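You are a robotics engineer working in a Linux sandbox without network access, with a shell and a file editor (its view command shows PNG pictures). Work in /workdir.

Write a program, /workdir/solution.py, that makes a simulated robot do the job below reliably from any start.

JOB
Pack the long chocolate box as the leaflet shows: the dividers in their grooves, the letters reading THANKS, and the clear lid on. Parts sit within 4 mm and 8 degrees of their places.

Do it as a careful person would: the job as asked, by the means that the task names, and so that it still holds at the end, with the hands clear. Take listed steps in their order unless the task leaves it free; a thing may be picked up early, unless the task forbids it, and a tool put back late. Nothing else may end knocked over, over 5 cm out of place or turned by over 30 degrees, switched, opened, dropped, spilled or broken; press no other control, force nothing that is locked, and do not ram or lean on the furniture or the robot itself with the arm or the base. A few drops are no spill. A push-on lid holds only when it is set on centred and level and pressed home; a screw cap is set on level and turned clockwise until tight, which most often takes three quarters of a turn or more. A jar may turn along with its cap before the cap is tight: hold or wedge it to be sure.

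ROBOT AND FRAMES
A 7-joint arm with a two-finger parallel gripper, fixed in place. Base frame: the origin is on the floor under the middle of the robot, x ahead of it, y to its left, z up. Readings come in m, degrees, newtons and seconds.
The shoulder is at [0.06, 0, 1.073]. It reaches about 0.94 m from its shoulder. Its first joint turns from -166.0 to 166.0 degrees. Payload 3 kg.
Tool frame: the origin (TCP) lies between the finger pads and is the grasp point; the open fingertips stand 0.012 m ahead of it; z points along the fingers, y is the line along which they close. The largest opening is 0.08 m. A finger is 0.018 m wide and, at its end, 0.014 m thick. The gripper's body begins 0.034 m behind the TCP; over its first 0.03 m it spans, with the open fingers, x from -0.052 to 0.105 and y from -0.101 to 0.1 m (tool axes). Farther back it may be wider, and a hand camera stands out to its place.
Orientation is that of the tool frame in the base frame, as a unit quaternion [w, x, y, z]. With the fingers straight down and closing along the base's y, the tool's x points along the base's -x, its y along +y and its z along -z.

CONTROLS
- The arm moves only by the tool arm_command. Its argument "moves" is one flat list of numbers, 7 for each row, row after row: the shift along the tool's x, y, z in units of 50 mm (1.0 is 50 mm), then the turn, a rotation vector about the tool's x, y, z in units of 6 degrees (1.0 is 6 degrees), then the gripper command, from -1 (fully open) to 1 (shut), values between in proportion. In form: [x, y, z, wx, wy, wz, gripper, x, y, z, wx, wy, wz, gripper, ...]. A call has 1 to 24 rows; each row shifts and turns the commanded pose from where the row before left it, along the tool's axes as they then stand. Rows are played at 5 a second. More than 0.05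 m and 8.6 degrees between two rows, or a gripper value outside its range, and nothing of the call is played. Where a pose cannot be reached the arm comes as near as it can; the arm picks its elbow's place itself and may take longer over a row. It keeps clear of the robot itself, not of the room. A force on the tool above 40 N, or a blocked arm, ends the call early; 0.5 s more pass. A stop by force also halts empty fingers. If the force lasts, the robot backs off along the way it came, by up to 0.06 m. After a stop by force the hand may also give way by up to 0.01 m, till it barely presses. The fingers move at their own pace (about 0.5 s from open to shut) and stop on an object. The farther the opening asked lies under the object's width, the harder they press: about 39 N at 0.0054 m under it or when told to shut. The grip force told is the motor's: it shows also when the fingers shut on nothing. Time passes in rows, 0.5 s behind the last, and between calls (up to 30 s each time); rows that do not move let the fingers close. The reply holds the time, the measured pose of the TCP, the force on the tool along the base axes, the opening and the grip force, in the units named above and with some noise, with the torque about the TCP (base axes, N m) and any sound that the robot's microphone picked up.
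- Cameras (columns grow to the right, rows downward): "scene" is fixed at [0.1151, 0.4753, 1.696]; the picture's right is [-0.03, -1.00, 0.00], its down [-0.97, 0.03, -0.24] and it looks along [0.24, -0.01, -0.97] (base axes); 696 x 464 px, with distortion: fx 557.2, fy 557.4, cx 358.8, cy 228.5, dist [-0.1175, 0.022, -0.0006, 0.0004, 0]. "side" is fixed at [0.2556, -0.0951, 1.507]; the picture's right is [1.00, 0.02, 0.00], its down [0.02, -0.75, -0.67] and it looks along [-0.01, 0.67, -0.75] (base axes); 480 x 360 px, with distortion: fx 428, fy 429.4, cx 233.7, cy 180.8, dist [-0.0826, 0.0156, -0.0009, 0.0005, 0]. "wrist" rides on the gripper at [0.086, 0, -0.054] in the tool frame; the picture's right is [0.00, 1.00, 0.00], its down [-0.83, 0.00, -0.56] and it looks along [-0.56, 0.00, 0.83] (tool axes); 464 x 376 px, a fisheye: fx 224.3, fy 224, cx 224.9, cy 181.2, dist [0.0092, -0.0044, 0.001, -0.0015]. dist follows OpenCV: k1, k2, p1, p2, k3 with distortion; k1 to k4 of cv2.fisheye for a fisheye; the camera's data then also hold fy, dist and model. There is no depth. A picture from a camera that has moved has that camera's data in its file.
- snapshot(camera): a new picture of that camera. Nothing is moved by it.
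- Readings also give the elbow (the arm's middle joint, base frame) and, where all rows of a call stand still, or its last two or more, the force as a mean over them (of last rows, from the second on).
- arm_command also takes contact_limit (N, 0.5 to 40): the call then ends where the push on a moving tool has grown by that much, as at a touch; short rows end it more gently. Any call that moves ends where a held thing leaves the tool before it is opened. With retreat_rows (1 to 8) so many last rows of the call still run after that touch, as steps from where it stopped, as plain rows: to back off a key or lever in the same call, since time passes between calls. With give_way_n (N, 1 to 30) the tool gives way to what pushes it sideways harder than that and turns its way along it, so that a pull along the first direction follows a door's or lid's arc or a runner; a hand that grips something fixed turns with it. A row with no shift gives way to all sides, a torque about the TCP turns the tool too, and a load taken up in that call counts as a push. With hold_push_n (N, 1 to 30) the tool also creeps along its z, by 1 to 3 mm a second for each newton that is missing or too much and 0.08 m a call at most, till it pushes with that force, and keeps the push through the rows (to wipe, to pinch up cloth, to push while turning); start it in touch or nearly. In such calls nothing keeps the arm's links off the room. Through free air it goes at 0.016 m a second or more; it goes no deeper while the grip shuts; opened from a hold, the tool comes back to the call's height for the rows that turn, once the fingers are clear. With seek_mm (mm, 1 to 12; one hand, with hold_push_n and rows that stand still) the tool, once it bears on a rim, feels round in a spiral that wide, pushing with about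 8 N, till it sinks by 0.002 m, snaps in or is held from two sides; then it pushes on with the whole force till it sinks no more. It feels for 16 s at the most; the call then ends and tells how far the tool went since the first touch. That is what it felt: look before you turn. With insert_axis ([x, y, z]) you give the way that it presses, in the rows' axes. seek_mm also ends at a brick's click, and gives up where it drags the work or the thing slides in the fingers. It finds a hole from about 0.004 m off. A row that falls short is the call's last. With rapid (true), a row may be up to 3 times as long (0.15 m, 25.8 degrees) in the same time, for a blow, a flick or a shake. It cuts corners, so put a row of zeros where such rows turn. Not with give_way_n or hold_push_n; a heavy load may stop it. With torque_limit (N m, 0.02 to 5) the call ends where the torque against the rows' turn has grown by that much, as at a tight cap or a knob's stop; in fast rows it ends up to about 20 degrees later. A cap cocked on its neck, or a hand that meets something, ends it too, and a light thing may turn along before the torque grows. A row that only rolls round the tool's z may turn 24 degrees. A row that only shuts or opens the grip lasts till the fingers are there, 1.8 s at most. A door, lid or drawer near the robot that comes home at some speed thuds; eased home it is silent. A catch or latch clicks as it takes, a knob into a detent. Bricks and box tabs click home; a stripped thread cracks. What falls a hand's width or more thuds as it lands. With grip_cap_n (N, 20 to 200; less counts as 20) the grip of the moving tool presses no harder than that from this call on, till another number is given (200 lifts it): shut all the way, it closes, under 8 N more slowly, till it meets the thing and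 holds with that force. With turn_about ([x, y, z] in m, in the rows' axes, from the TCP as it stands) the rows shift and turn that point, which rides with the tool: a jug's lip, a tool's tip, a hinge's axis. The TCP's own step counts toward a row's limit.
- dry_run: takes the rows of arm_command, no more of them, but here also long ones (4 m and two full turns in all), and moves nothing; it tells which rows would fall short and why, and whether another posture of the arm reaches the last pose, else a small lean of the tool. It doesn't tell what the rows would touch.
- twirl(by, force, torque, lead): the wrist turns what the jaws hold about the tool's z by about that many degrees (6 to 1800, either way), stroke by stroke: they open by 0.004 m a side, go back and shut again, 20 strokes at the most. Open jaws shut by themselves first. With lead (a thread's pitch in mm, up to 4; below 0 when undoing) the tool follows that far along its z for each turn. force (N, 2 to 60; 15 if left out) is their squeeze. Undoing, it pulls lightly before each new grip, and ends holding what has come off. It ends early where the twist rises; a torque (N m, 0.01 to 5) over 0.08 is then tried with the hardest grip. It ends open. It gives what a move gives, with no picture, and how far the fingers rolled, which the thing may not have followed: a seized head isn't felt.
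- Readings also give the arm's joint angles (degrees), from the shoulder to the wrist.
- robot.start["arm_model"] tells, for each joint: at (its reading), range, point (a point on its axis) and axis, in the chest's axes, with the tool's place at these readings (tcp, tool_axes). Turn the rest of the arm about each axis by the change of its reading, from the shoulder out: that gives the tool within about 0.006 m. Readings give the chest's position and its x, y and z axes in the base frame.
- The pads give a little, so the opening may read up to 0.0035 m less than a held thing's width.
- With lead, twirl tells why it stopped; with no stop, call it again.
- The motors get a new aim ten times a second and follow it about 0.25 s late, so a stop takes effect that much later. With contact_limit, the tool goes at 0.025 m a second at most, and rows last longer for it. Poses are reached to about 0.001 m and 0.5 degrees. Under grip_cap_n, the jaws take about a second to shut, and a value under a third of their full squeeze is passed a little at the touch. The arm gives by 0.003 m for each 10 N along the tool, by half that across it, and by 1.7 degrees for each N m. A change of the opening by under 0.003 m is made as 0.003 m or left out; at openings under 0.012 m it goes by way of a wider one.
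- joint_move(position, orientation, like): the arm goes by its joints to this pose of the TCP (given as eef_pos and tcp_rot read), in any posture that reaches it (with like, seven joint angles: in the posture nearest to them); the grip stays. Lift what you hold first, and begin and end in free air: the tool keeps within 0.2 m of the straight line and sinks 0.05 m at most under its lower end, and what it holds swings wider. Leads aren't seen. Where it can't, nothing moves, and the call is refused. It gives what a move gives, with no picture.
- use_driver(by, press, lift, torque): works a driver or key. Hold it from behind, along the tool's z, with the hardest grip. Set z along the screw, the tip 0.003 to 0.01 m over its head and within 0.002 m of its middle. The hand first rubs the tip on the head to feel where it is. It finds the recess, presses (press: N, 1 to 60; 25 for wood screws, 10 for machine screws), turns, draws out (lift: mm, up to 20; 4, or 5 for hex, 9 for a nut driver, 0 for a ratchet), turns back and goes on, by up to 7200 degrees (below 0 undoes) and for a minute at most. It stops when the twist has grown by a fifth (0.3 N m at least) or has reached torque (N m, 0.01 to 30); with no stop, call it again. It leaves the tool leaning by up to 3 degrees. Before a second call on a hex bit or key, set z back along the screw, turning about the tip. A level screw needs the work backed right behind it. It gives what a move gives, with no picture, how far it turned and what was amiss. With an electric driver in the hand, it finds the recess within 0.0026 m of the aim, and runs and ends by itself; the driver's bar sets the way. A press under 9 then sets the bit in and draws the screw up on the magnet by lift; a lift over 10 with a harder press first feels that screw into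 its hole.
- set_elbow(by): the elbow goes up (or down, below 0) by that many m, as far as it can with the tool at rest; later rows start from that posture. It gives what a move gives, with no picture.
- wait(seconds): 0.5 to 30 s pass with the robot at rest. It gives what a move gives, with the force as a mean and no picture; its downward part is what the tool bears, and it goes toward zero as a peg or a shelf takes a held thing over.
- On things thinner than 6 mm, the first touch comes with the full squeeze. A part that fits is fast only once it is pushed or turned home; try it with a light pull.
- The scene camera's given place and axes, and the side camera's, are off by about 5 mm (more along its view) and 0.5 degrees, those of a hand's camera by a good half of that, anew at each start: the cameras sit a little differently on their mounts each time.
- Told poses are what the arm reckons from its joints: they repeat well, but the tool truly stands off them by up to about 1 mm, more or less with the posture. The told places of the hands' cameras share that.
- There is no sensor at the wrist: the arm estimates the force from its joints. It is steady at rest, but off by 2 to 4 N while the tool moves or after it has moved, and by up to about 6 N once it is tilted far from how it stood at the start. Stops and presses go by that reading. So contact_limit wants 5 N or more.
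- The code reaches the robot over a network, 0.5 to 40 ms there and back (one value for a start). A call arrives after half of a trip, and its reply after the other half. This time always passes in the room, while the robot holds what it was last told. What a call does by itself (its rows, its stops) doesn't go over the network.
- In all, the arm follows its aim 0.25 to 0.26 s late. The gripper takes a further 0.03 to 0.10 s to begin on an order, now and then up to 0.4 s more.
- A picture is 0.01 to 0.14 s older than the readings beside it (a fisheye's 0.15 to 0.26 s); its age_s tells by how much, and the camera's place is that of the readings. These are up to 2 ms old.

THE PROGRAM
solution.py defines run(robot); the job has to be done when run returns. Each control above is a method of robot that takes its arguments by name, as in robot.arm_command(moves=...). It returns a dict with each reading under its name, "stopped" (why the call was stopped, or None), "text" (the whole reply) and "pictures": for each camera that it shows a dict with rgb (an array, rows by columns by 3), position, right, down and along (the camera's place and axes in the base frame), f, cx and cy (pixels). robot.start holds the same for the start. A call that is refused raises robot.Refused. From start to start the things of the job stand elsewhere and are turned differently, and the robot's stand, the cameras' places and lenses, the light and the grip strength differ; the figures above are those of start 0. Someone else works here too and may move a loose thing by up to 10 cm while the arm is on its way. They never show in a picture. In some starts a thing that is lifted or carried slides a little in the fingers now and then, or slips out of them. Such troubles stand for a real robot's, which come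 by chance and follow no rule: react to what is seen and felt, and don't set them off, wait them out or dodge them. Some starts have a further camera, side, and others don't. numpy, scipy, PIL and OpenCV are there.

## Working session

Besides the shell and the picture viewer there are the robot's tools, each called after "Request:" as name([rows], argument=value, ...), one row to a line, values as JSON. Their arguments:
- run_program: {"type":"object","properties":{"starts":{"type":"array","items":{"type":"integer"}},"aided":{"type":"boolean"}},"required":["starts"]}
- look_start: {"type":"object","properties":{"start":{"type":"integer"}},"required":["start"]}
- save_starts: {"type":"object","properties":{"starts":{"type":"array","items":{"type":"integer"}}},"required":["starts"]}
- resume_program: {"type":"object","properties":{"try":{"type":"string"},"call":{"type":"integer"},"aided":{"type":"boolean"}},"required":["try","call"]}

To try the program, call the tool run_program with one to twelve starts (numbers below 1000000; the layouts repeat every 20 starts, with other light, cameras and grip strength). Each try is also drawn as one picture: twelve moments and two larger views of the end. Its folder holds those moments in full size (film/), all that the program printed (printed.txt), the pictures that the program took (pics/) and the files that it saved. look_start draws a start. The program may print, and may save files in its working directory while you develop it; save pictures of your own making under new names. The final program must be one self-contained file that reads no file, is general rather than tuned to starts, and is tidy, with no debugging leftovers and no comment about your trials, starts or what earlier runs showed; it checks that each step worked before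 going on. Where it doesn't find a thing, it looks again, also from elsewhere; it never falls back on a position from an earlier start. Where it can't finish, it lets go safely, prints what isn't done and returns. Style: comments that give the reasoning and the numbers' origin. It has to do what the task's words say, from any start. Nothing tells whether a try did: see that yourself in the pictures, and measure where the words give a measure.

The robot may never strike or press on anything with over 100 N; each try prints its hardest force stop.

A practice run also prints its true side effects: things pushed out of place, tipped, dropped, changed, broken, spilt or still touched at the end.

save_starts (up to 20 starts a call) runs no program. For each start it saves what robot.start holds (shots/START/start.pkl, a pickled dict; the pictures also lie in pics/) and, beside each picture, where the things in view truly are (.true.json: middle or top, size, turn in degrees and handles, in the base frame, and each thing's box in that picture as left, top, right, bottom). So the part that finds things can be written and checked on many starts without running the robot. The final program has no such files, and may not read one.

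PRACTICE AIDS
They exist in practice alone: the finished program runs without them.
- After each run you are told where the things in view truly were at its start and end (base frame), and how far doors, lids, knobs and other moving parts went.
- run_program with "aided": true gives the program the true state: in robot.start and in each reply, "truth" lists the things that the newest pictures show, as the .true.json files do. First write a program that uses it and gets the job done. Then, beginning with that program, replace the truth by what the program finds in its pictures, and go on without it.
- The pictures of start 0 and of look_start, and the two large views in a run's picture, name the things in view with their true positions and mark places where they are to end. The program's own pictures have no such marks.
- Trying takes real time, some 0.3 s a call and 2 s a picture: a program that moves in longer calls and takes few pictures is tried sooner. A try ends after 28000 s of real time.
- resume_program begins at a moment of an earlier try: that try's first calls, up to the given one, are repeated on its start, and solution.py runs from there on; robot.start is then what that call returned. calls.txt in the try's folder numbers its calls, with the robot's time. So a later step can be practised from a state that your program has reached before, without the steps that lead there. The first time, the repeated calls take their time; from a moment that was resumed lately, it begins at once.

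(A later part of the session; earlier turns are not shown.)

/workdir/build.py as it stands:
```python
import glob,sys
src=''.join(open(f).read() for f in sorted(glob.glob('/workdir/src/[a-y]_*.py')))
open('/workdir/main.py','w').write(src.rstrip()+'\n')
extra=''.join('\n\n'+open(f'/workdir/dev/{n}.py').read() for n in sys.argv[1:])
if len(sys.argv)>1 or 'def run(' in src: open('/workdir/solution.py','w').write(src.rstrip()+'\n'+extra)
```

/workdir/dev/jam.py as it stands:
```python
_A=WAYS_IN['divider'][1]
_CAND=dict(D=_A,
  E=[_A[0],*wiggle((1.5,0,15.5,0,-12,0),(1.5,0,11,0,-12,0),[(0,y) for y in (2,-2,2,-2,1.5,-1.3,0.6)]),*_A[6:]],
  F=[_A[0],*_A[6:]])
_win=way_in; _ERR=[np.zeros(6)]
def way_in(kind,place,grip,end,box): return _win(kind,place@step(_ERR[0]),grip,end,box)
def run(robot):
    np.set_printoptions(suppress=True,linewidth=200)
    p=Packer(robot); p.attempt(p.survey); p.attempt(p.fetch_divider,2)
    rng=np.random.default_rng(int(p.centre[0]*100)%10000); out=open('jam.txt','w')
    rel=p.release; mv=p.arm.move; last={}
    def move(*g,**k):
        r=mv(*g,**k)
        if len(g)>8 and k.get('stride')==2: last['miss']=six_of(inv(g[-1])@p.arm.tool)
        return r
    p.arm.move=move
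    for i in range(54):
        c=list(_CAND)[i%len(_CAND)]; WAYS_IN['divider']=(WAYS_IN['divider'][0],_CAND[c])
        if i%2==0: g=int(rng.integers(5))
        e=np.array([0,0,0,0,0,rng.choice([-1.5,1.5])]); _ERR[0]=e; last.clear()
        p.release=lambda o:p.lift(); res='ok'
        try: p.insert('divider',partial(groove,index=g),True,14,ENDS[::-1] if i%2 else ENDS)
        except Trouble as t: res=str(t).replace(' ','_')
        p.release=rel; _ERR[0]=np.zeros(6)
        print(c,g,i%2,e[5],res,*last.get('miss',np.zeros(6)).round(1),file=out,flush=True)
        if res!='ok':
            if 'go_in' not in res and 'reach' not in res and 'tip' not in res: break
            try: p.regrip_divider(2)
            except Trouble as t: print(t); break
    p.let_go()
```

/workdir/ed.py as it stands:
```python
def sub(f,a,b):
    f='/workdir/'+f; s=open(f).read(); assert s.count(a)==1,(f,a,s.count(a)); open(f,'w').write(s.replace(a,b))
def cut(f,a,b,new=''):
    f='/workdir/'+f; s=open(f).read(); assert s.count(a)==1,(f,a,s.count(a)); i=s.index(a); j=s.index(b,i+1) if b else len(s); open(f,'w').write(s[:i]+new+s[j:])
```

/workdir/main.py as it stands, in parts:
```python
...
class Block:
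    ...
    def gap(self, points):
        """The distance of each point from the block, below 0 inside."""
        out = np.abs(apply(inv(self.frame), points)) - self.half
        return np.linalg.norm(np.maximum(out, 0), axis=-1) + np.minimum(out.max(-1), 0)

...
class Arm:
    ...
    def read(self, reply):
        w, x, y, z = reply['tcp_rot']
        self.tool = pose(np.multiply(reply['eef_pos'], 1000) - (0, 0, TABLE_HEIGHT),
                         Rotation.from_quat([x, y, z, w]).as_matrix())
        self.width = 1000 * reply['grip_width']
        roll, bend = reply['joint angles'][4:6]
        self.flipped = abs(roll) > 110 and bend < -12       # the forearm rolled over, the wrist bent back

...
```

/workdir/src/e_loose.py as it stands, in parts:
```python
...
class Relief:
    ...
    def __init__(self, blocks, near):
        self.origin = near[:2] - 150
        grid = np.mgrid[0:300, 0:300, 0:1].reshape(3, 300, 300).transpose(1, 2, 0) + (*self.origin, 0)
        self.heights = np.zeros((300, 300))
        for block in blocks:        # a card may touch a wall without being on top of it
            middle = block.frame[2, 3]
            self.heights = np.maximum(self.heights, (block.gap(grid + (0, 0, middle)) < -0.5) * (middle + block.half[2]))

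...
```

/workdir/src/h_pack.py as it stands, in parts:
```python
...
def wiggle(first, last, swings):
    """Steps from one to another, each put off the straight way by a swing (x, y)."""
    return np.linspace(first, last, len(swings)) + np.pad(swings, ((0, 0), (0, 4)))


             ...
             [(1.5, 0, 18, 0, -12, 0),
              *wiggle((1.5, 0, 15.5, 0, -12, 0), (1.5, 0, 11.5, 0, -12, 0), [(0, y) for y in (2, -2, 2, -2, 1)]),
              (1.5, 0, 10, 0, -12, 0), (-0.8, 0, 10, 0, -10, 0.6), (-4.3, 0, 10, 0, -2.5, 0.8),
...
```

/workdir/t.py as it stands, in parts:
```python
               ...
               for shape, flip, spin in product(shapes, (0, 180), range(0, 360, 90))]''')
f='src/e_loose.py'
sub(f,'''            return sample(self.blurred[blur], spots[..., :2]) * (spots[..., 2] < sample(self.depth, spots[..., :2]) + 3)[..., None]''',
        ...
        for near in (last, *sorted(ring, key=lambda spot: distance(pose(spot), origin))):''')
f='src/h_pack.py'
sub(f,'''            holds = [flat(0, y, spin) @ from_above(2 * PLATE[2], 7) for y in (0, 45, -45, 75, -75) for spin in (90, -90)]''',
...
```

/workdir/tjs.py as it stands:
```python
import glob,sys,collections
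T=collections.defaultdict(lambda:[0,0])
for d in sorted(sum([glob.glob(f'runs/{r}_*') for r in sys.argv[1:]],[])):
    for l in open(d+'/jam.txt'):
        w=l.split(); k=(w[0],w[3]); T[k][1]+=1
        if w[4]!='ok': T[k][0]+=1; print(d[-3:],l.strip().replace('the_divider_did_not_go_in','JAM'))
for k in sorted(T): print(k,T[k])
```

Request:
run_program(starts=[209,248,247,202])

```text
start 209: the program ran to its end; ended at 708 s after 612 calls; force stops 0; side effects: none; picture: runs/050_start209/film.png
truly, at the start (base frame, m): long chocolate box middle [0.255, 0.561, 0.729], turned -51.0 degrees; card divider middle [0.021, 0.622, 0.743], turned -61.0 degrees; card divider middle [0.052, 0.639, 0.743], turned -61.0 degrees; card divider middle [0.084, 0.656, 0.743], turned -61.0 degrees; card divider middle [0.116, 0.674, 0.743], turned -61.0 degrees; card divider middle [0.147, 0.691, 0.743], turned -61.0 degrees; pink letter chocolate middle [0.631, 0.561, 0.732], turned 57.0 degrees; yellow letter chocolate middle [0.151, 0.459, 0.732], turned -134.0 degrees; green letter chocolate middle [0.484, 0.472, 0.74], turned 132.0 degrees; blue letter chocolate middle [0.277, 0.319, 0.732], turned 69.0 degrees; orange letter chocolate middle [0.231, 0.389, 0.732], turned 27.0 degrees; purple letter chocolate middle [0.441, 0.443, 0.74], turned 95.0 degrees; clear chocolate box lid middle [0.315, 0.629, 0.736], turned -40.0 degrees; setting board middle [0.452, 0.377, 0.724], turned -52.0 degrees; sealed wafer carton middle [0.754, 0.165, 0.791], turned -60.0 degrees
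truly, at the end (base frame, m): long chocolate box middle [0.252, 0.557, 0.729], turned -42.0 degrees; card divider middle [0.021, 0.622, 0.743], turned -61.0 degrees; card divider middle [0.052, 0.639, 0.743], turned -61.0 degrees; card divider middle [0.084, 0.656, 0.743], turned -61.0 degrees; card divider middle [0.116, 0.674, 0.743], turned -61.0 degrees; card divider middle [0.147, 0.691, 0.743], turned -61.0 degrees; pink letter chocolate middle [0.631, 0.561, 0.732], turned 57.0 degrees; yellow letter chocolate middle [0.151, 0.459, 0.732], turned -134.0 degrees; green letter chocolate middle [0.484, 0.472, 0.74], turned 132.0 degrees; blue letter chocolate middle [0.277, 0.319, 0.732], turned 69.0 degrees; orange letter chocolate middle [0.231, 0.389, 0.732], turned 27.0 degrees; purple letter chocolate middle [0.441, 0.443, 0.74], turned 95.0 degrees; clear chocolate box lid middle [0.315, 0.629, 0.736], turned -40.0 degrees; divider rack middle [0.084, 0.656, 0.729], turned -61.0 degrees; chocolate leaflet middle [0.406, 0.766, 0.853], turned -49.0 degrees; peach wrapping sheet middle [-0.35, 0.562, 0.62], its own corners [[-0.527, 0.562, 0.62], [-0.35, 0.385, 0.62], [-0.173, 0.562, 0.62], [-0.35, 0.739, 0.62]], 100% lying open
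truly, parts that move: top small-parts cabinet drawer slides from 0 (shut) to 315 (open) mm: 0 at the start, 0 to 0 on the way, 0 at the end

start 248: the program ran to its end; ended at 92 s after 79 calls; force stops 0; side effects: none; picture: runs/050_start248/film.png
truly, at the start (base frame, m): long chocolate box middle [0.735, 0.12, 0.729], turned -90.0 degrees; card divider middle [0.686, 0.361, 0.743], turned -100.0 degrees; card divider middle [0.722, 0.354, 0.743], turned -100.0 degrees; card divider middle [0.757, 0.348, 0.743], turned -100.0 degrees; card divider middle [0.793, 0.341, 0.743], turned -100.0 degrees; card divider middle [0.828, 0.335, 0.743], turned -100.0 degrees; pink letter chocolate middle [0.594, 0.126, 0.732], turned -167.0 degrees; yellow letter chocolate middle [0.658, 0.018, 0.732], turned -141.0 degrees; green letter chocolate middle [0.656, 0.158, 0.732], turned 71.0 degrees; blue letter chocolate middle [0.63, -0.107, 0.736], turned 114.0 degrees; orange letter chocolate middle [0.55, -0.025, 0.732], turned 123.0 degrees; purple letter chocolate middle [0.627, 0.216, 0.732], turned 113.0 degrees; clear chocolate box lid middle [0.812, 0.152, 0.736], turned -88.0 degrees
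truly, at the end (base frame, m): long chocolate box middle [0.736, 0.118, 0.729], turned -90.0 degrees; card divider middle [0.65, 0.254, 0.733], turned -173.0 degrees; card divider middle [0.722, 0.354, 0.743], turned -100.0 degrees; card divider middle [0.757, 0.348, 0.743], turned -100.0 degrees; card divider middle [0.792, 0.341, 0.743], turned -100.0 degrees; card divider middle [0.828, 0.335, 0.743], turned -100.0 degrees; pink letter chocolate middle [0.594, 0.126, 0.732], turned -167.0 degrees; yellow letter chocolate middle [0.658, 0.018, 0.732], turned -141.0 degrees; green letter chocolate middle [0.656, 0.158, 0.732], turned 71.0 degrees; blue letter chocolate middle [0.63, -0.107, 0.736], turned 114.0 degrees; orange letter chocolate middle [0.55, -0.025, 0.732], turned 123.0 degrees; purple letter chocolate middle [0.627, 0.216, 0.732], turned 113.0 degrees; clear chocolate box lid middle [0.812, 0.152, 0.736], turned -88.0 degrees; divider rack middle [0.757, 0.348, 0.729], turned -100.0 degrees; chocolate leaflet middle [0.986, 0.181, 0.853], turned -91.0 degrees; setting board middle [0.749, -0.097, 0.724], turned -87.0 degrees

start 247: the program ran to its end; ended at 708 s after 596 calls; force stops 0; side effects: none; picture: runs/050_start247/film.png
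truly, at the start (base frame, m): long chocolate box middle [0.355, 0.545, 0.729], turned -58.0 degrees; card divider middle [0.183, 0.682, 0.743], turned -58.0 degrees; card divider middle [0.213, 0.701, 0.743], turned -58.0 degrees; card divider middle [0.243, 0.72, 0.743], turned -58.0 degrees; card divider middle [0.274, 0.739, 0.743], turned -58.0 degrees; card divider middle [0.304, 0.759, 0.743], turned -58.0 degrees; pink letter chocolate middle [0.225, 0.43, 0.732], turned -144.0 degrees; yellow letter chocolate middle [0.535, 0.49, 0.732], turned 102.0 degrees; green letter chocolate middle [0.339, 0.428, 0.732], turned -175.0 degrees; blue letter chocolate middle [0.528, 0.334, 0.74], turned -166.0 degrees; orange letter chocolate middle [0.219, 0.518, 0.732], turned 149.0 degrees; purple letter chocolate middle [0.301, 0.385, 0.732], turned 110.0 degrees; clear chocolate box lid middle [0.434, 0.622, 0.736], turned -45.0 degrees; setting board middle [0.469, 0.322, 0.724], turned -40.0 degrees
truly, at the end (base frame, m): long chocolate box middle [0.332, 0.548, 0.729], turned -60.0 degrees; card divider middle [0.21, 0.597, 0.733], turned -144.0 degrees; card divider middle [0.211, 0.7, 0.743], turned -58.0 degrees; card divider middle [0.242, 0.719, 0.743], turned -58.0 degrees; card divider middle [0.272, 0.738, 0.743], turned -58.0 degrees; card divider middle [0.302, 0.757, 0.743], turned -58.0 degrees; pink letter chocolate middle [0.225, 0.43, 0.732], turned -144.0 degrees; yellow letter chocolate middle [0.535, 0.49, 0.732], turned 102.0 degrees; green letter chocolate middle [0.338, 0.428, 0.732], turned -174.0 degrees; blue letter chocolate middle [0.528, 0.334, 0.74], turned -166.0 degrees; orange letter chocolate middle [0.219, 0.518, 0.732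], turned 149.0 degrees; purple letter chocolate middle [0.301, 0.385, 0.732], turned 110.0 degrees; clear chocolate box lid middle [0.434, 0.622, 0.736], turned -45.0 degrees; divider rack middle [0.242, 0.719, 0.729], turned -58.0 degrees; chocolate leaflet middle [0.548, 0.721, 0.853], turned -45.0 degrees; setting board middle [0.469, 0.322, 0.724], turned -40.0 degrees

start 202: the program ran to its end; ended at 693 s after 578 calls; force stops 0; side effects: none; picture: runs/050_start202/film.png
truly, at the start (base frame, m): long chocolate box middle [0.061, 0.703, 0.729], turned 57.0 degrees; card divider middle [0.105, 0.545, 0.743], turned -32.0 degrees; card divider middle [0.124, 0.576, 0.743], turned -32.0 degrees; card divider middle [0.143, 0.606, 0.743], turned -32.0 degrees; card divider middle [0.163, 0.637, 0.743], turned -32.0 degrees; card divider middle [0.182, 0.667, 0.743], turned -32.0 degrees; pink letter chocolate middle [0.231, 0.572, 0.732], turned 83.0 degrees; yellow letter chocolate middle [0.449, 0.281, 0.738], turned 99.0 degrees; green letter chocolate middle [0.312, 0.501, 0.732], turned 12.0 degrees; blue letter chocolate middle [0.268, 0.378, 0.732], turned -72.0 degrees; orange letter chocolate middle [0.231, 0.429, 0.732], turned 36.0 degrees; purple letter chocolate middle [0.547, 0.508, 0.732], turned -171.0 degrees; clear chocolate box lid middle [0.363, 0.622, 0.736], turned -42.0 degrees; peach wrapping sheet middle [-0.35, 0.562, 0.62], its own corners [[-0.527, 0.562, 0.62], [-0.35, 0.385, 0.62], [-0.173, 0.562, 0.62], [-0.35, 0.739, 0.62]], 100% lying open; divider rack middle [0.143, 0.606, 0.729], turned -32.0 degrees
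truly, at the end (base frame, m): long chocolate box middle [0.051, 0.712, 0.729], turned 54.0 degrees; card divider middle [0.188, 0.506, 0.733], turned -45.0 degrees; card divider middle [0.124, 0.576, 0.743], turned -32.0 degrees; card divider middle [0.143, 0.606, 0.743], turned -32.0 degrees; card divider middle [0.163, 0.636, 0.743], turned -32.0 degrees; card divider middle [0.182, 0.667, 0.743], turned -32.0 degrees; pink letter chocolate middle [0.231, 0.572, 0.732], turned 83.0 degrees; yellow letter chocolate middle [0.449, 0.281, 0.738], turned 99.0 degrees; green letter chocolate middle [0.312, 0.501, 0.732], turned 12.0 degrees; blue letter chocolate middle [0.268, 0.378, 0.732], turned -72.0 degrees; orange letter chocolate middle [0.231, 0.429, 0.732], turned 36.0 degrees; purple letter chocolate middle [0.547, 0.508, 0.732], turned -171.0 degrees; clear chocolate box lid middle [0.363, 0.622, 0.736], turned -42.0 degrees; divider rack middle [0.143, 0.606, 0.729], turned -32.0 degrees; setting board middle [0.431, 0.368, 0.724], turned -45.0 degrees; chocolate leaflet middle [0.434, 0.759, 0.853], turned -46.0 degrees
truly, parts that move: top small-parts cabinet drawer slides from 0 (shut) to 315 (open) mm: 0 at the start, 0 to 0 on the way, 0 at the end
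```

```bash
cd /workdir && python build.py; python tjs.py 050; cat runs/050_start248/jam.txt runs/050_start248/printed.txt
```

```text
202 D 3 0 1.5 JAM -1.4 -0.2 -11.2 -0.0 1.9 -0.3
202 E 3 1 1.5 JAM 2.0 -0.8 -10.9 -0.0 -2.3 0.1
247 E 3 1 1.5 JAM 1.1 1.0 -10.3 -0.1 -1.7 -0.5
247 E 2 1 -1.5 JAM 0.8 0.5 -9.1 -0.1 -0.6 -0.0
247 D 2 0 1.5 JAM -2.3 0.0 -13.4 0.1 6.5 0.2
247 D 0 1 -1.5 JAM -0.5 -0.1 -12.7 0.1 -0.8 0.2
248 F 0 0 -1.5 JAM 0.0 0.0 0.0 0.0 0.0 0.0
248 D 0 1 -1.5 the_part_slipped_out_of_the_fingers 0.0 0.0 0.0 0.0 0.0 0.0
('D', '-1.5') [2, 30]
('D', '1.5') [2, 26]
('E', '-1.5') [1, 24]
('E', '1.5') [2, 31]
('F', '-1.5') [1, 34]
('F', '1.5') [0, 21]
D 1 0 -1.5 ok -0.6 -0.6 -0.4 0.1 0.1 -0.1
E 1 1 1.5 ok 0.7 -0.3 -0.5 0.3 -0.3 0.0
F 0 0 -1.5 the_divider_did_not_go_in 0.0 0.0 0.0 0.0 0.0 0.0
D 0 1 -1.5 the_part_slipped_out_of_the_fingers 0.0 0.0 0.0 0.0 0.0 0.0
```

```bash
cd /workdir && python - <<'E'
from ed import *
sub('src/e_loose.py',"""            self.heights = np.maximum(self.heights, (block.gap(grid + (0, 0, middle)) < -0.5) * (middle + block.half[2]))""","""            inside = block.gap(grid + (0, 0, middle)) < -0.5
            self.heights = np.maximum(self.heights, inside * (middle + block.half[2]))""")
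s=open('dev/jam.py').read()
a=s.index('_CAND=');b=s.index('_win=')
s=s[:a]+"""_CAND=dict(D=_A,
  G=[_A[0],*wiggle((1.5,0,14.3,0,-12,0),(1.5,0,11.5,0,-12,0),[(0,y) for y in (0,1.3,-1.3,0.8)]),*_A[6:]],
  F=[_A[0],*_A[6:]])
"""+s[b:]
s=s.replace("[0,0,0,0,0,rng.choice([-1.5,1.5])]","[0,rng.choice([-0.8,0,0.8]),0,0,0,0]").replace("e[5],res","e[1],res").replace("len(g)>8","len(g)>4").replace("range(54)","range(66)")
open('dev/jam.py','w').write(s)
E
python build.py jam
```

```text
(no output)
```

Request:
run_program(starts=[249,156,247,200])

```text
start 249: the program ran to its end; ended at 369 s after 316 calls; force stops 0; side effects: none; picture: runs/051_start249/film.png
truly, at the start (base frame, m): long chocolate box middle [0.255, 0.561, 0.729], turned -51.0 degrees; card divider middle [0.021, 0.622, 0.743], turned -61.0 degrees; card divider middle [0.052, 0.639, 0.743], turned -61.0 degrees; card divider middle [0.084, 0.656, 0.743], turned -61.0 degrees; card divider middle [0.116, 0.674, 0.743], turned -61.0 degrees; card divider middle [0.147, 0.691, 0.743], turned -61.0 degrees; pink letter chocolate middle [0.631, 0.561, 0.732], turned 57.0 degrees; yellow letter chocolate middle [0.151, 0.459, 0.732], turned -134.0 degrees; green letter chocolate middle [0.484, 0.472, 0.74], turned 132.0 degrees; blue letter chocolate middle [0.277, 0.319, 0.732], turned 69.0 degrees; orange letter chocolate middle [0.231, 0.389, 0.732], turned 27.0 degrees; purple letter chocolate middle [0.441, 0.443, 0.74], turned 95.0 degrees; clear chocolate box lid middle [0.315, 0.629, 0.736], turned -40.0 degrees; setting board middle [0.452, 0.377, 0.724], turned -52.0 degrees; divider rack middle [0.084, 0.656, 0.729], turned -61.0 degrees; chocolate leaflet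 middle [0.406, 0.766, 0.853], turned -49.0 degrees
truly, at the end (base frame, m): long chocolate box middle [0.246, 0.564, 0.729], turned -48.0 degrees; card divider middle [0.246, 0.564, 0.737], turned -138.0 degrees; card divider middle [0.052, 0.639, 0.743], turned -61.0 degrees; card divider middle [0.084, 0.656, 0.743], turned -61.0 degrees; card divider middle [0.116, 0.674, 0.743], turned -61.0 degrees; card divider middle [0.147, 0.691, 0.743], turned -61.0 degrees; pink letter chocolate middle [0.631, 0.561, 0.732], turned 57.0 degrees; yellow letter chocolate middle [0.151, 0.459, 0.732], turned -134.0 degrees; green letter chocolate middle [0.484, 0.472, 0.74], turned 132.0 degrees; blue letter chocolate middle [0.277, 0.319, 0.732], turned 69.0 degrees; orange letter chocolate middle [0.231, 0.389, 0.732], turned 27.0 degrees; purple letter chocolate middle [0.441, 0.443, 0.74], turned 95.0 degrees; clear chocolate box lid middle [0.315, 0.629, 0.736], turned -40.0 degrees; divider rack middle [0.084, 0.656, 0.729], turned -61.0 degrees; chocolate leaflet middle [0.406, 0.766, 0.853], turned -49.0 degrees; setting board middle [0.452, 0.377, 0.724], turned -52.0 degrees
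truly, parts that move: top small-parts cabinet drawer slides from 0 (shut) to 315 (open) mm: 0 at the start, 0 to 0 on the way, 0 at the end

start 156: the program ran to its end; ended at 800 s after 717 calls; force stops 0; side effects: none; picture: runs/051_start156/film.png
truly, at the start (base frame, m): long chocolate box middle [0.401, -0.257, 0.729], turned -136.0 degrees; card divider middle [0.458, 0.023, 0.743], turned -144.0 degrees; card divider middle [0.479, -0.006, 0.743], turned -144.0 degrees; card divider middle [0.5, -0.035, 0.743], turned -144.0 degrees; card divider middle [0.521, -0.064, 0.743], turned -144.0 degrees; card divider middle [0.542, -0.094, 0.743], turned -144.0 degrees; pink letter chocolate middle [0.176, -0.271, 0.732], turned -7.0 degrees; yellow letter chocolate middle [0.321, -0.239, 0.732], turned -98.0 degrees; green letter chocolate middle [0.226, -0.228, 0.732], turned -35.0 degrees; blue letter chocolate middle [0.347, -0.518, 0.732], turned 13.0 degrees; orange letter chocolate middle [0.403, -0.352, 0.732], turned 140.0 degrees; purple letter chocolate middle [0.334, -0.125, 0.732], turned -16.0 degrees; clear chocolate box lid middle [0.505, -0.334, 0.736], turned -134.0 degrees; divider rack middle [0.5, -0.035, 0.729], turned -144.0 degrees
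truly, at the end (base frame, m): long chocolate box middle [0.403, -0.256, 0.729], turned -135.0 degrees; card divider middle [0.417, -0.113, 0.733], turned 164.0 degrees; card divider middle [0.478, -0.006, 0.743], turned -144.0 degrees; card divider middle [0.499, -0.035, 0.743], turned -144.0 degrees; card divider middle [0.521, -0.064, 0.743], turned -144.0 degrees; card divider middle [0.542, -0.093, 0.743], turned -144.0 degrees; pink letter chocolate middle [0.176, -0.271, 0.732], turned -7.0 degrees; yellow letter chocolate middle [0.321, -0.239, 0.732], turned -98.0 degrees; green letter chocolate middle [0.226, -0.228, 0.732], turned -35.0 degrees; blue letter chocolate middle [0.347, -0.518, 0.732], turned 13.0 degrees; orange letter chocolate middle [0.403, -0.352, 0.732], turned 140.0 degrees; purple letter chocolate middle [0.334, -0.125, 0.732], turned -16.0 degrees; clear chocolate box lid middle [0.505, -0.334, 0.736], turned -134.0 degrees; divider rack middle [0.499, -0.035, 0.729], turned -144.0 degrees; setting board middle [0.262, -0.396, 0.724], turned -135.0 degrees; chocolate leaflet middle [0.593, -0.471, 0.853], turned -135.0 degrees
truly, parts that move: top small-parts cabinet drawer slides from 0 (shut) to 315 (open) mm: 0 at the start, 0 to 0 on the way, 0 at the end

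start 247: the program ran to its end; ended at 56 s after 42 calls; force stops 0; side effects: none; picture: runs/051_start247/film.png
truly, at the start (base frame, m): long chocolate box middle [0.355, 0.545, 0.729], turned -58.0 degrees; card divider middle [0.183, 0.682, 0.743], turned -58.0 degrees; card divider middle [0.213, 0.701, 0.743], turned -58.0 degrees; card divider middle [0.243, 0.72, 0.743], turned -58.0 degrees; card divider middle [0.274, 0.739, 0.743], turned -58.0 degrees; card divider middle [0.304, 0.759, 0.743], turned -58.0 degrees; pink letter chocolate middle [0.225, 0.43, 0.732], turned -144.0 degrees; yellow letter chocolate middle [0.535, 0.49, 0.732], turned 102.0 degrees; green letter chocolate middle [0.339, 0.428, 0.732], turned -175.0 degrees; blue letter chocolate middle [0.528, 0.334, 0.74], turned -166.0 degrees; orange letter chocolate middle [0.219, 0.518, 0.732], turned 149.0 degrees; purple letter chocolate middle [0.301, 0.385, 0.732], turned 110.0 degrees; clear chocolate box lid middle [0.434, 0.622, 0.736], turned -45.0 degrees; setting board middle [0.469, 0.322, 0.724], turned -40.0 degrees
truly, at the end (base frame, m): long chocolate box middle [0.34, 0.59, 0.729], turned -58.0 degrees; card divider middle [0.182, 0.681, 0.743], turned -57.0 degrees; card divider middle [0.212, 0.7, 0.743], turned -58.0 degrees; card divider middle [0.242, 0.719, 0.743], turned -58.0 degrees; card divider middle [0.273, 0.739, 0.743], turned -58.0 degrees; card divider middle [0.303, 0.758, 0.743], turned -58.0 degrees; pink letter chocolate middle [0.225, 0.43, 0.732], turned -144.0 degrees; yellow letter chocolate middle [0.535, 0.49, 0.732], turned 102.0 degrees; green letter chocolate middle [0.339, 0.428, 0.732], turned -175.0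 degrees; blue letter chocolate middle [0.528, 0.334, 0.74], turned -166.0 degrees; orange letter chocolate middle [0.219, 0.518, 0.732], turned 149.0 degrees; purple letter chocolate middle [0.301, 0.385, 0.732], turned 110.0 degrees; clear chocolate box lid middle [0.434, 0.622, 0.736], turned -45.0 degrees; divider rack middle [0.242, 0.72, 0.729], turned -58.0 degrees; chocolate leaflet middle [0.548, 0.721, 0.853], turned -45.0 degrees

start 200: the program ran to its end; ended at 794 s after 682 calls; force stops 0; side effects: none; picture: runs/051_start200/film.png
truly, at the start (base frame, m): long chocolate box middle [0.326, 0.519, 0.729], turned -64.0 degrees; card divider middle [0.198, 0.667, 0.743], turned -55.0 degrees; card divider middle [0.228, 0.687, 0.743], turned -55.0 degrees; card divider middle [0.257, 0.708, 0.743], turned -55.0 degrees; card divider middle [0.287, 0.728, 0.743], turned -55.0 degrees; card divider middle [0.316, 0.749, 0.743], turned -55.0 degrees; pink letter chocolate middle [0.316, 0.373, 0.732], turned 110.0 degrees; yellow letter chocolate middle [0.376, 0.279, 0.732], turned 66.0 degrees; green letter chocolate middle [0.336, 0.316, 0.732], turned 141.0 degrees; blue letter chocolate middle [0.167, 0.514, 0.732], turned 32.0 degrees; orange letter chocolate middle [0.463, 0.32, 0.74], turned 57.0 degrees; purple letter chocolate middle [0.57, 0.499, 0.732], turned -90.0 degrees; clear chocolate box lid middle [0.433, 0.598, 0.736], turned -39.0 degrees; divider rack middle [0.257, 0.708, 0.729], turned -55.0 degrees
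truly, at the end (base frame, m): long chocolate box middle [0.337, 0.529, 0.729], turned -60.0 degrees; card divider middle [0.239, 0.503, 0.733], turned -144.0 degrees; card divider middle [0.227, 0.687, 0.743], turned -55.0 degrees; card divider middle [0.257, 0.707, 0.743], turned -55.0 degrees; card divider middle [0.286, 0.728, 0.743], turned -55.0 degrees; card divider middle [0.316, 0.748, 0.743], turned -55.0 degrees; pink letter chocolate middle [0.316, 0.373, 0.732], turned 110.0 degrees; yellow letter chocolate middle [0.376, 0.279, 0.732], turned 66.0 degrees; green letter chocolate middle [0.336, 0.316, 0.732], turned 141.0 degrees; blue letter chocolate middle [0.167, 0.514, 0.732], turned 32.0 degrees; orange letter chocolate middle [0.463, 0.32, 0.74], turned 57.0 degrees; purple letter chocolate middle [0.57, 0.499, 0.732], turned -90.0 degrees; clear chocolate box lid middle [0.433, 0.598, 0.736], turned -39.0 degrees; divider rack middle [0.256, 0.707, 0.729], turned -55.0 degrees; setting board middle [0.502, 0.368, 0.724], turned -45.0 degrees; chocolate leaflet middle [0.528, 0.737, 0.853], turned -46.0 degrees
```

```bash
cd /workdir && python build.py; python tjs.py 051
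```

```text
156 G 4 1 -0.8 JAM 1.8 0.9 -10.1 -0.0 -1.9 0.0
156 F 0 0 0.8 JAM 0.3 -0.6 -15.1 0.1 11.8 -1.1
156 D 4 1 0.0 JAM 1.5 0.4 -14.0 -0.0 -12.0 -0.5
200 F 1 1 0.8 JAM 0.8 0.0 -14.5 -0.1 -10.4 0.1
200 G 2 0 -0.8 JAM -0.4 0.5 -12.6 -0.0 11.4 -0.0
200 F 2 1 -0.8 JAM 0.6 -0.3 -11.2 -0.1 -1.7 0.0
247 D 3 0 0.8 the_box_is_not_to_be_seen 0.0 0.0 0.0 0.0 0.0 0.0
249 D 0 0 0.8 JAM -1.8 -0.1 -9.6 -0.1 0.4 0.1
249 G 2 0 -0.8 the_part_slipped_out_of_the_fingers 0.3 -0.0 0.4 -0.3 -0.1 -0.2
('D', '-0.8') [0, 24]
('D', '0.0') [1, 18]
('D', '0.8') [2, 13]
('F', '-0.8') [1, 13]
('F', '0.0') [0, 19]
('F', '0.8') [2, 21]
('G', '-0.8') [3, 24]
('G', '0.0') [0, 15]
('G', '0.8') [0, 15]
```

```bash
cd /workdir && python - <<'E'
from ed import *
sub('src/h_pack.py',"*wiggle((1.5, 0, 15.5, 0, -12, 0), (1.5, 0, 11.5, 0, -12, 0), [(0, y) for y in (2, -2, 2, -2, 1)]),","*wiggle((1.5, 0, 14.3, 0, -12, 0), (1.5, 0, 11.5, 0, -12, 0), [(0, y) for y in (0, 1.3, -1.3, 0.8)]),")
E
cat dev/fuzz.py | head -70; cat runs/0[2-4]*/printed.txt | grep Trouble | sed 's/the [THANKS] /the L /; s/the [THANKS]\./the L./' | cut -c1-70 | sort | uniq -c | sort -rn | head -30
```

```text
_P=[None]; _COUNT=[None]; _DATA=[]; _SEEN=set()
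def _truths(robot,name):
    return [t for t in robot._r.snapshot(camera='wrist')['truth'] if name in t['name']]
_play=Arm.play
def _fplay(self,rows,**limits):
    p=_P[0]
    if _COUNT[0] is not None and p.held and self.opening==0:
        n=_COUNT[0]
        if n<len(rows):
            _COUNT[0]=None; g=1-min(self.width+12,80)/40
            _play(self,rows[:n]+[r[:6]+[g] for r in rows[n:n+1]],**limits); self.origin=self.tool
            print('  DROP',p.held,self.tool[:3,3].round(),'call',_CALL[0])
            return 'the held thing left the tool'
        _COUNT[0]-=len(rows)
    return _play(self,rows,**limits)
Arm.play=_fplay
_lk2=Workplace.look
_LAST=[None]
class _R2(_R):
    def __getattr__(s,n):
        f=_R.__getattr__(s,n)
        def g(**k):
            r=f(**k)
            if n=='snapshot': _LAST[0]=r.get('truth'); _TR[_N[0]+1]=r.get('truth')
            if _CALL[0]>_LIM: raise SystemError('too many calls')
            return r
        return g
_TR={}; _LIM=3000
def _near(at,name='card divider'):
    T=[t for k in range(_N[0]-3,_N[0]+1) for t in _TR.get(k) or [] if t['name']==name]
    if not T: return None
    c=min(T,key=lambda t:np.linalg.norm(np.array(t['centre'])*1e3-(0,0,720)-at))
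    return (np.array(c['centre'])*1e3-(0,0,720)-at).round(1).tolist(),c.get('tilt')
_md=Workplace.measure_divider
def _fmd(self,*a):
    e=dict(first=_N[0]+1,call=_CALL[0],parts=dict(self.parts),grooves=set(self.grooves),slots=set(self.slots),mount=self.mount); _DATA.append(e)
    try:
        c=e['card']=_md(self,*a); print('   card',apply(inv(self.parts['box']),c[:3,3]).round(),'lean',np.degrees(np.arcsin(c[2,1])).round(),'xup',np.degrees(np.arcsin(c[2,0])).round(),'pics',e['first'],_N[0],'miss',_near(c[:3,3]),_SC); _SC.clear(); return c
    finally: e['last']=_N[0]
Workplace.measure_divider=_fmd
import builtins as _b
def print(*a):
    with open('notes.txt','a') as o: _b.print(*a,file=o)
def run(robot):
    np.set_printoptions(suppress=True,linewidth=200)
    open('trace.txt','w').close(); open('notes.txt','w').close()
    try: _main(_R2(robot))
    finally:
        for n,x in (('fits',_LOG),('state',_STATE),('data',_DATA),('truth',_TR)): _pk.dump(x,open(n+'.pkl','wb'))
_bo=best_of
_SC=[]
def best_of(r):
    r=_bo(r); n=_tb.extract_stack()[-2].name
    if n=='divider_near': _SC.append(round(float(r[1]),2))
    if n=='place_divider': print('   seat',round(float(r[1]),2),_near(r[0][:3,3]))
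    return r
for _n in ('plan_by_faces','plan_by_edges'):
    def _w(n):
        f=getattr(Packer,n)
        def g(self,card,*a):
            r=f(self,card,*a)
            if r is not None and _tb.extract_stack()[-2].name!='plan_by_edges': print('     ',n[8:],round(tilt_of(r[1])) if len(r)==2 else '','@%d'%_CALL[0])
            return r
        setattr(Packer,n,g)
    _w(_n)
     71 Trouble: there is no way to take the fallen divider.
     31 Trouble: there is no free way.
     26 Trouble: there is no way to take the L.
     17 Trouble: forced.
     15 Trouble: the part slipped out of the fingers.
     14 Trouble: the fingers did not get the divider.
     13 Trouble: the L is not to be seen.
      9 Trouble: the divider did not go in.
      8 Trouble: there is no free way to set the divider down.
      8 Trouble: the L did not go in.
      6 Trouble: the fingers met something on the way to the divider.
      6 Trouble: the fingers did not get the L.
      6 Trouble: the arm refused: it found no way there; nothing moved.
      5 Trouble: the fallen divider is not to be seen.
      5 Trouble: the box is not to be seen.
      5 Trouble: the arm stopped: stopped in row 4: the force on the tool pass
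      5 Trouble: the arm stopped: stopped in row 2: the force on the tool pass
      4 Trouble: the lid is not to be seen.
      4 Trouble: the arm refused: -1.5125000000000002 is not a number from -1 
      3 Trouble: the arm fell short.
      2 Trouble: the arm stopped: stopped in row 6: the force on the tool pass
      1 Trouble: the fingers met something on the way to the lid.
      1 Trouble: the fallen divider could not be stood up.
      1 Trouble: the arm stopped: stopped in row 9: the force on the tool pass
      1 Trouble: the arm stopped: stopped in row 8: the force on the tool pass
      1 Trouble: the arm stopped: stopped in row 8: the arm was blocked (arm n
      1 Trouble: the arm stopped: stopped in row 6: the arm was blocked (arm n
      1 Trouble: the arm stopped: stopped in row 5: the force on the tool pass
      1 Trouble: the arm stopped: stopped in row 17: the force on the tool pas
      1 Trouble: the arm stopped: stopped in row 13: the force on the tool pas
```

```bash
cd /workdir && python build.py log
```

```text
(no output)
```

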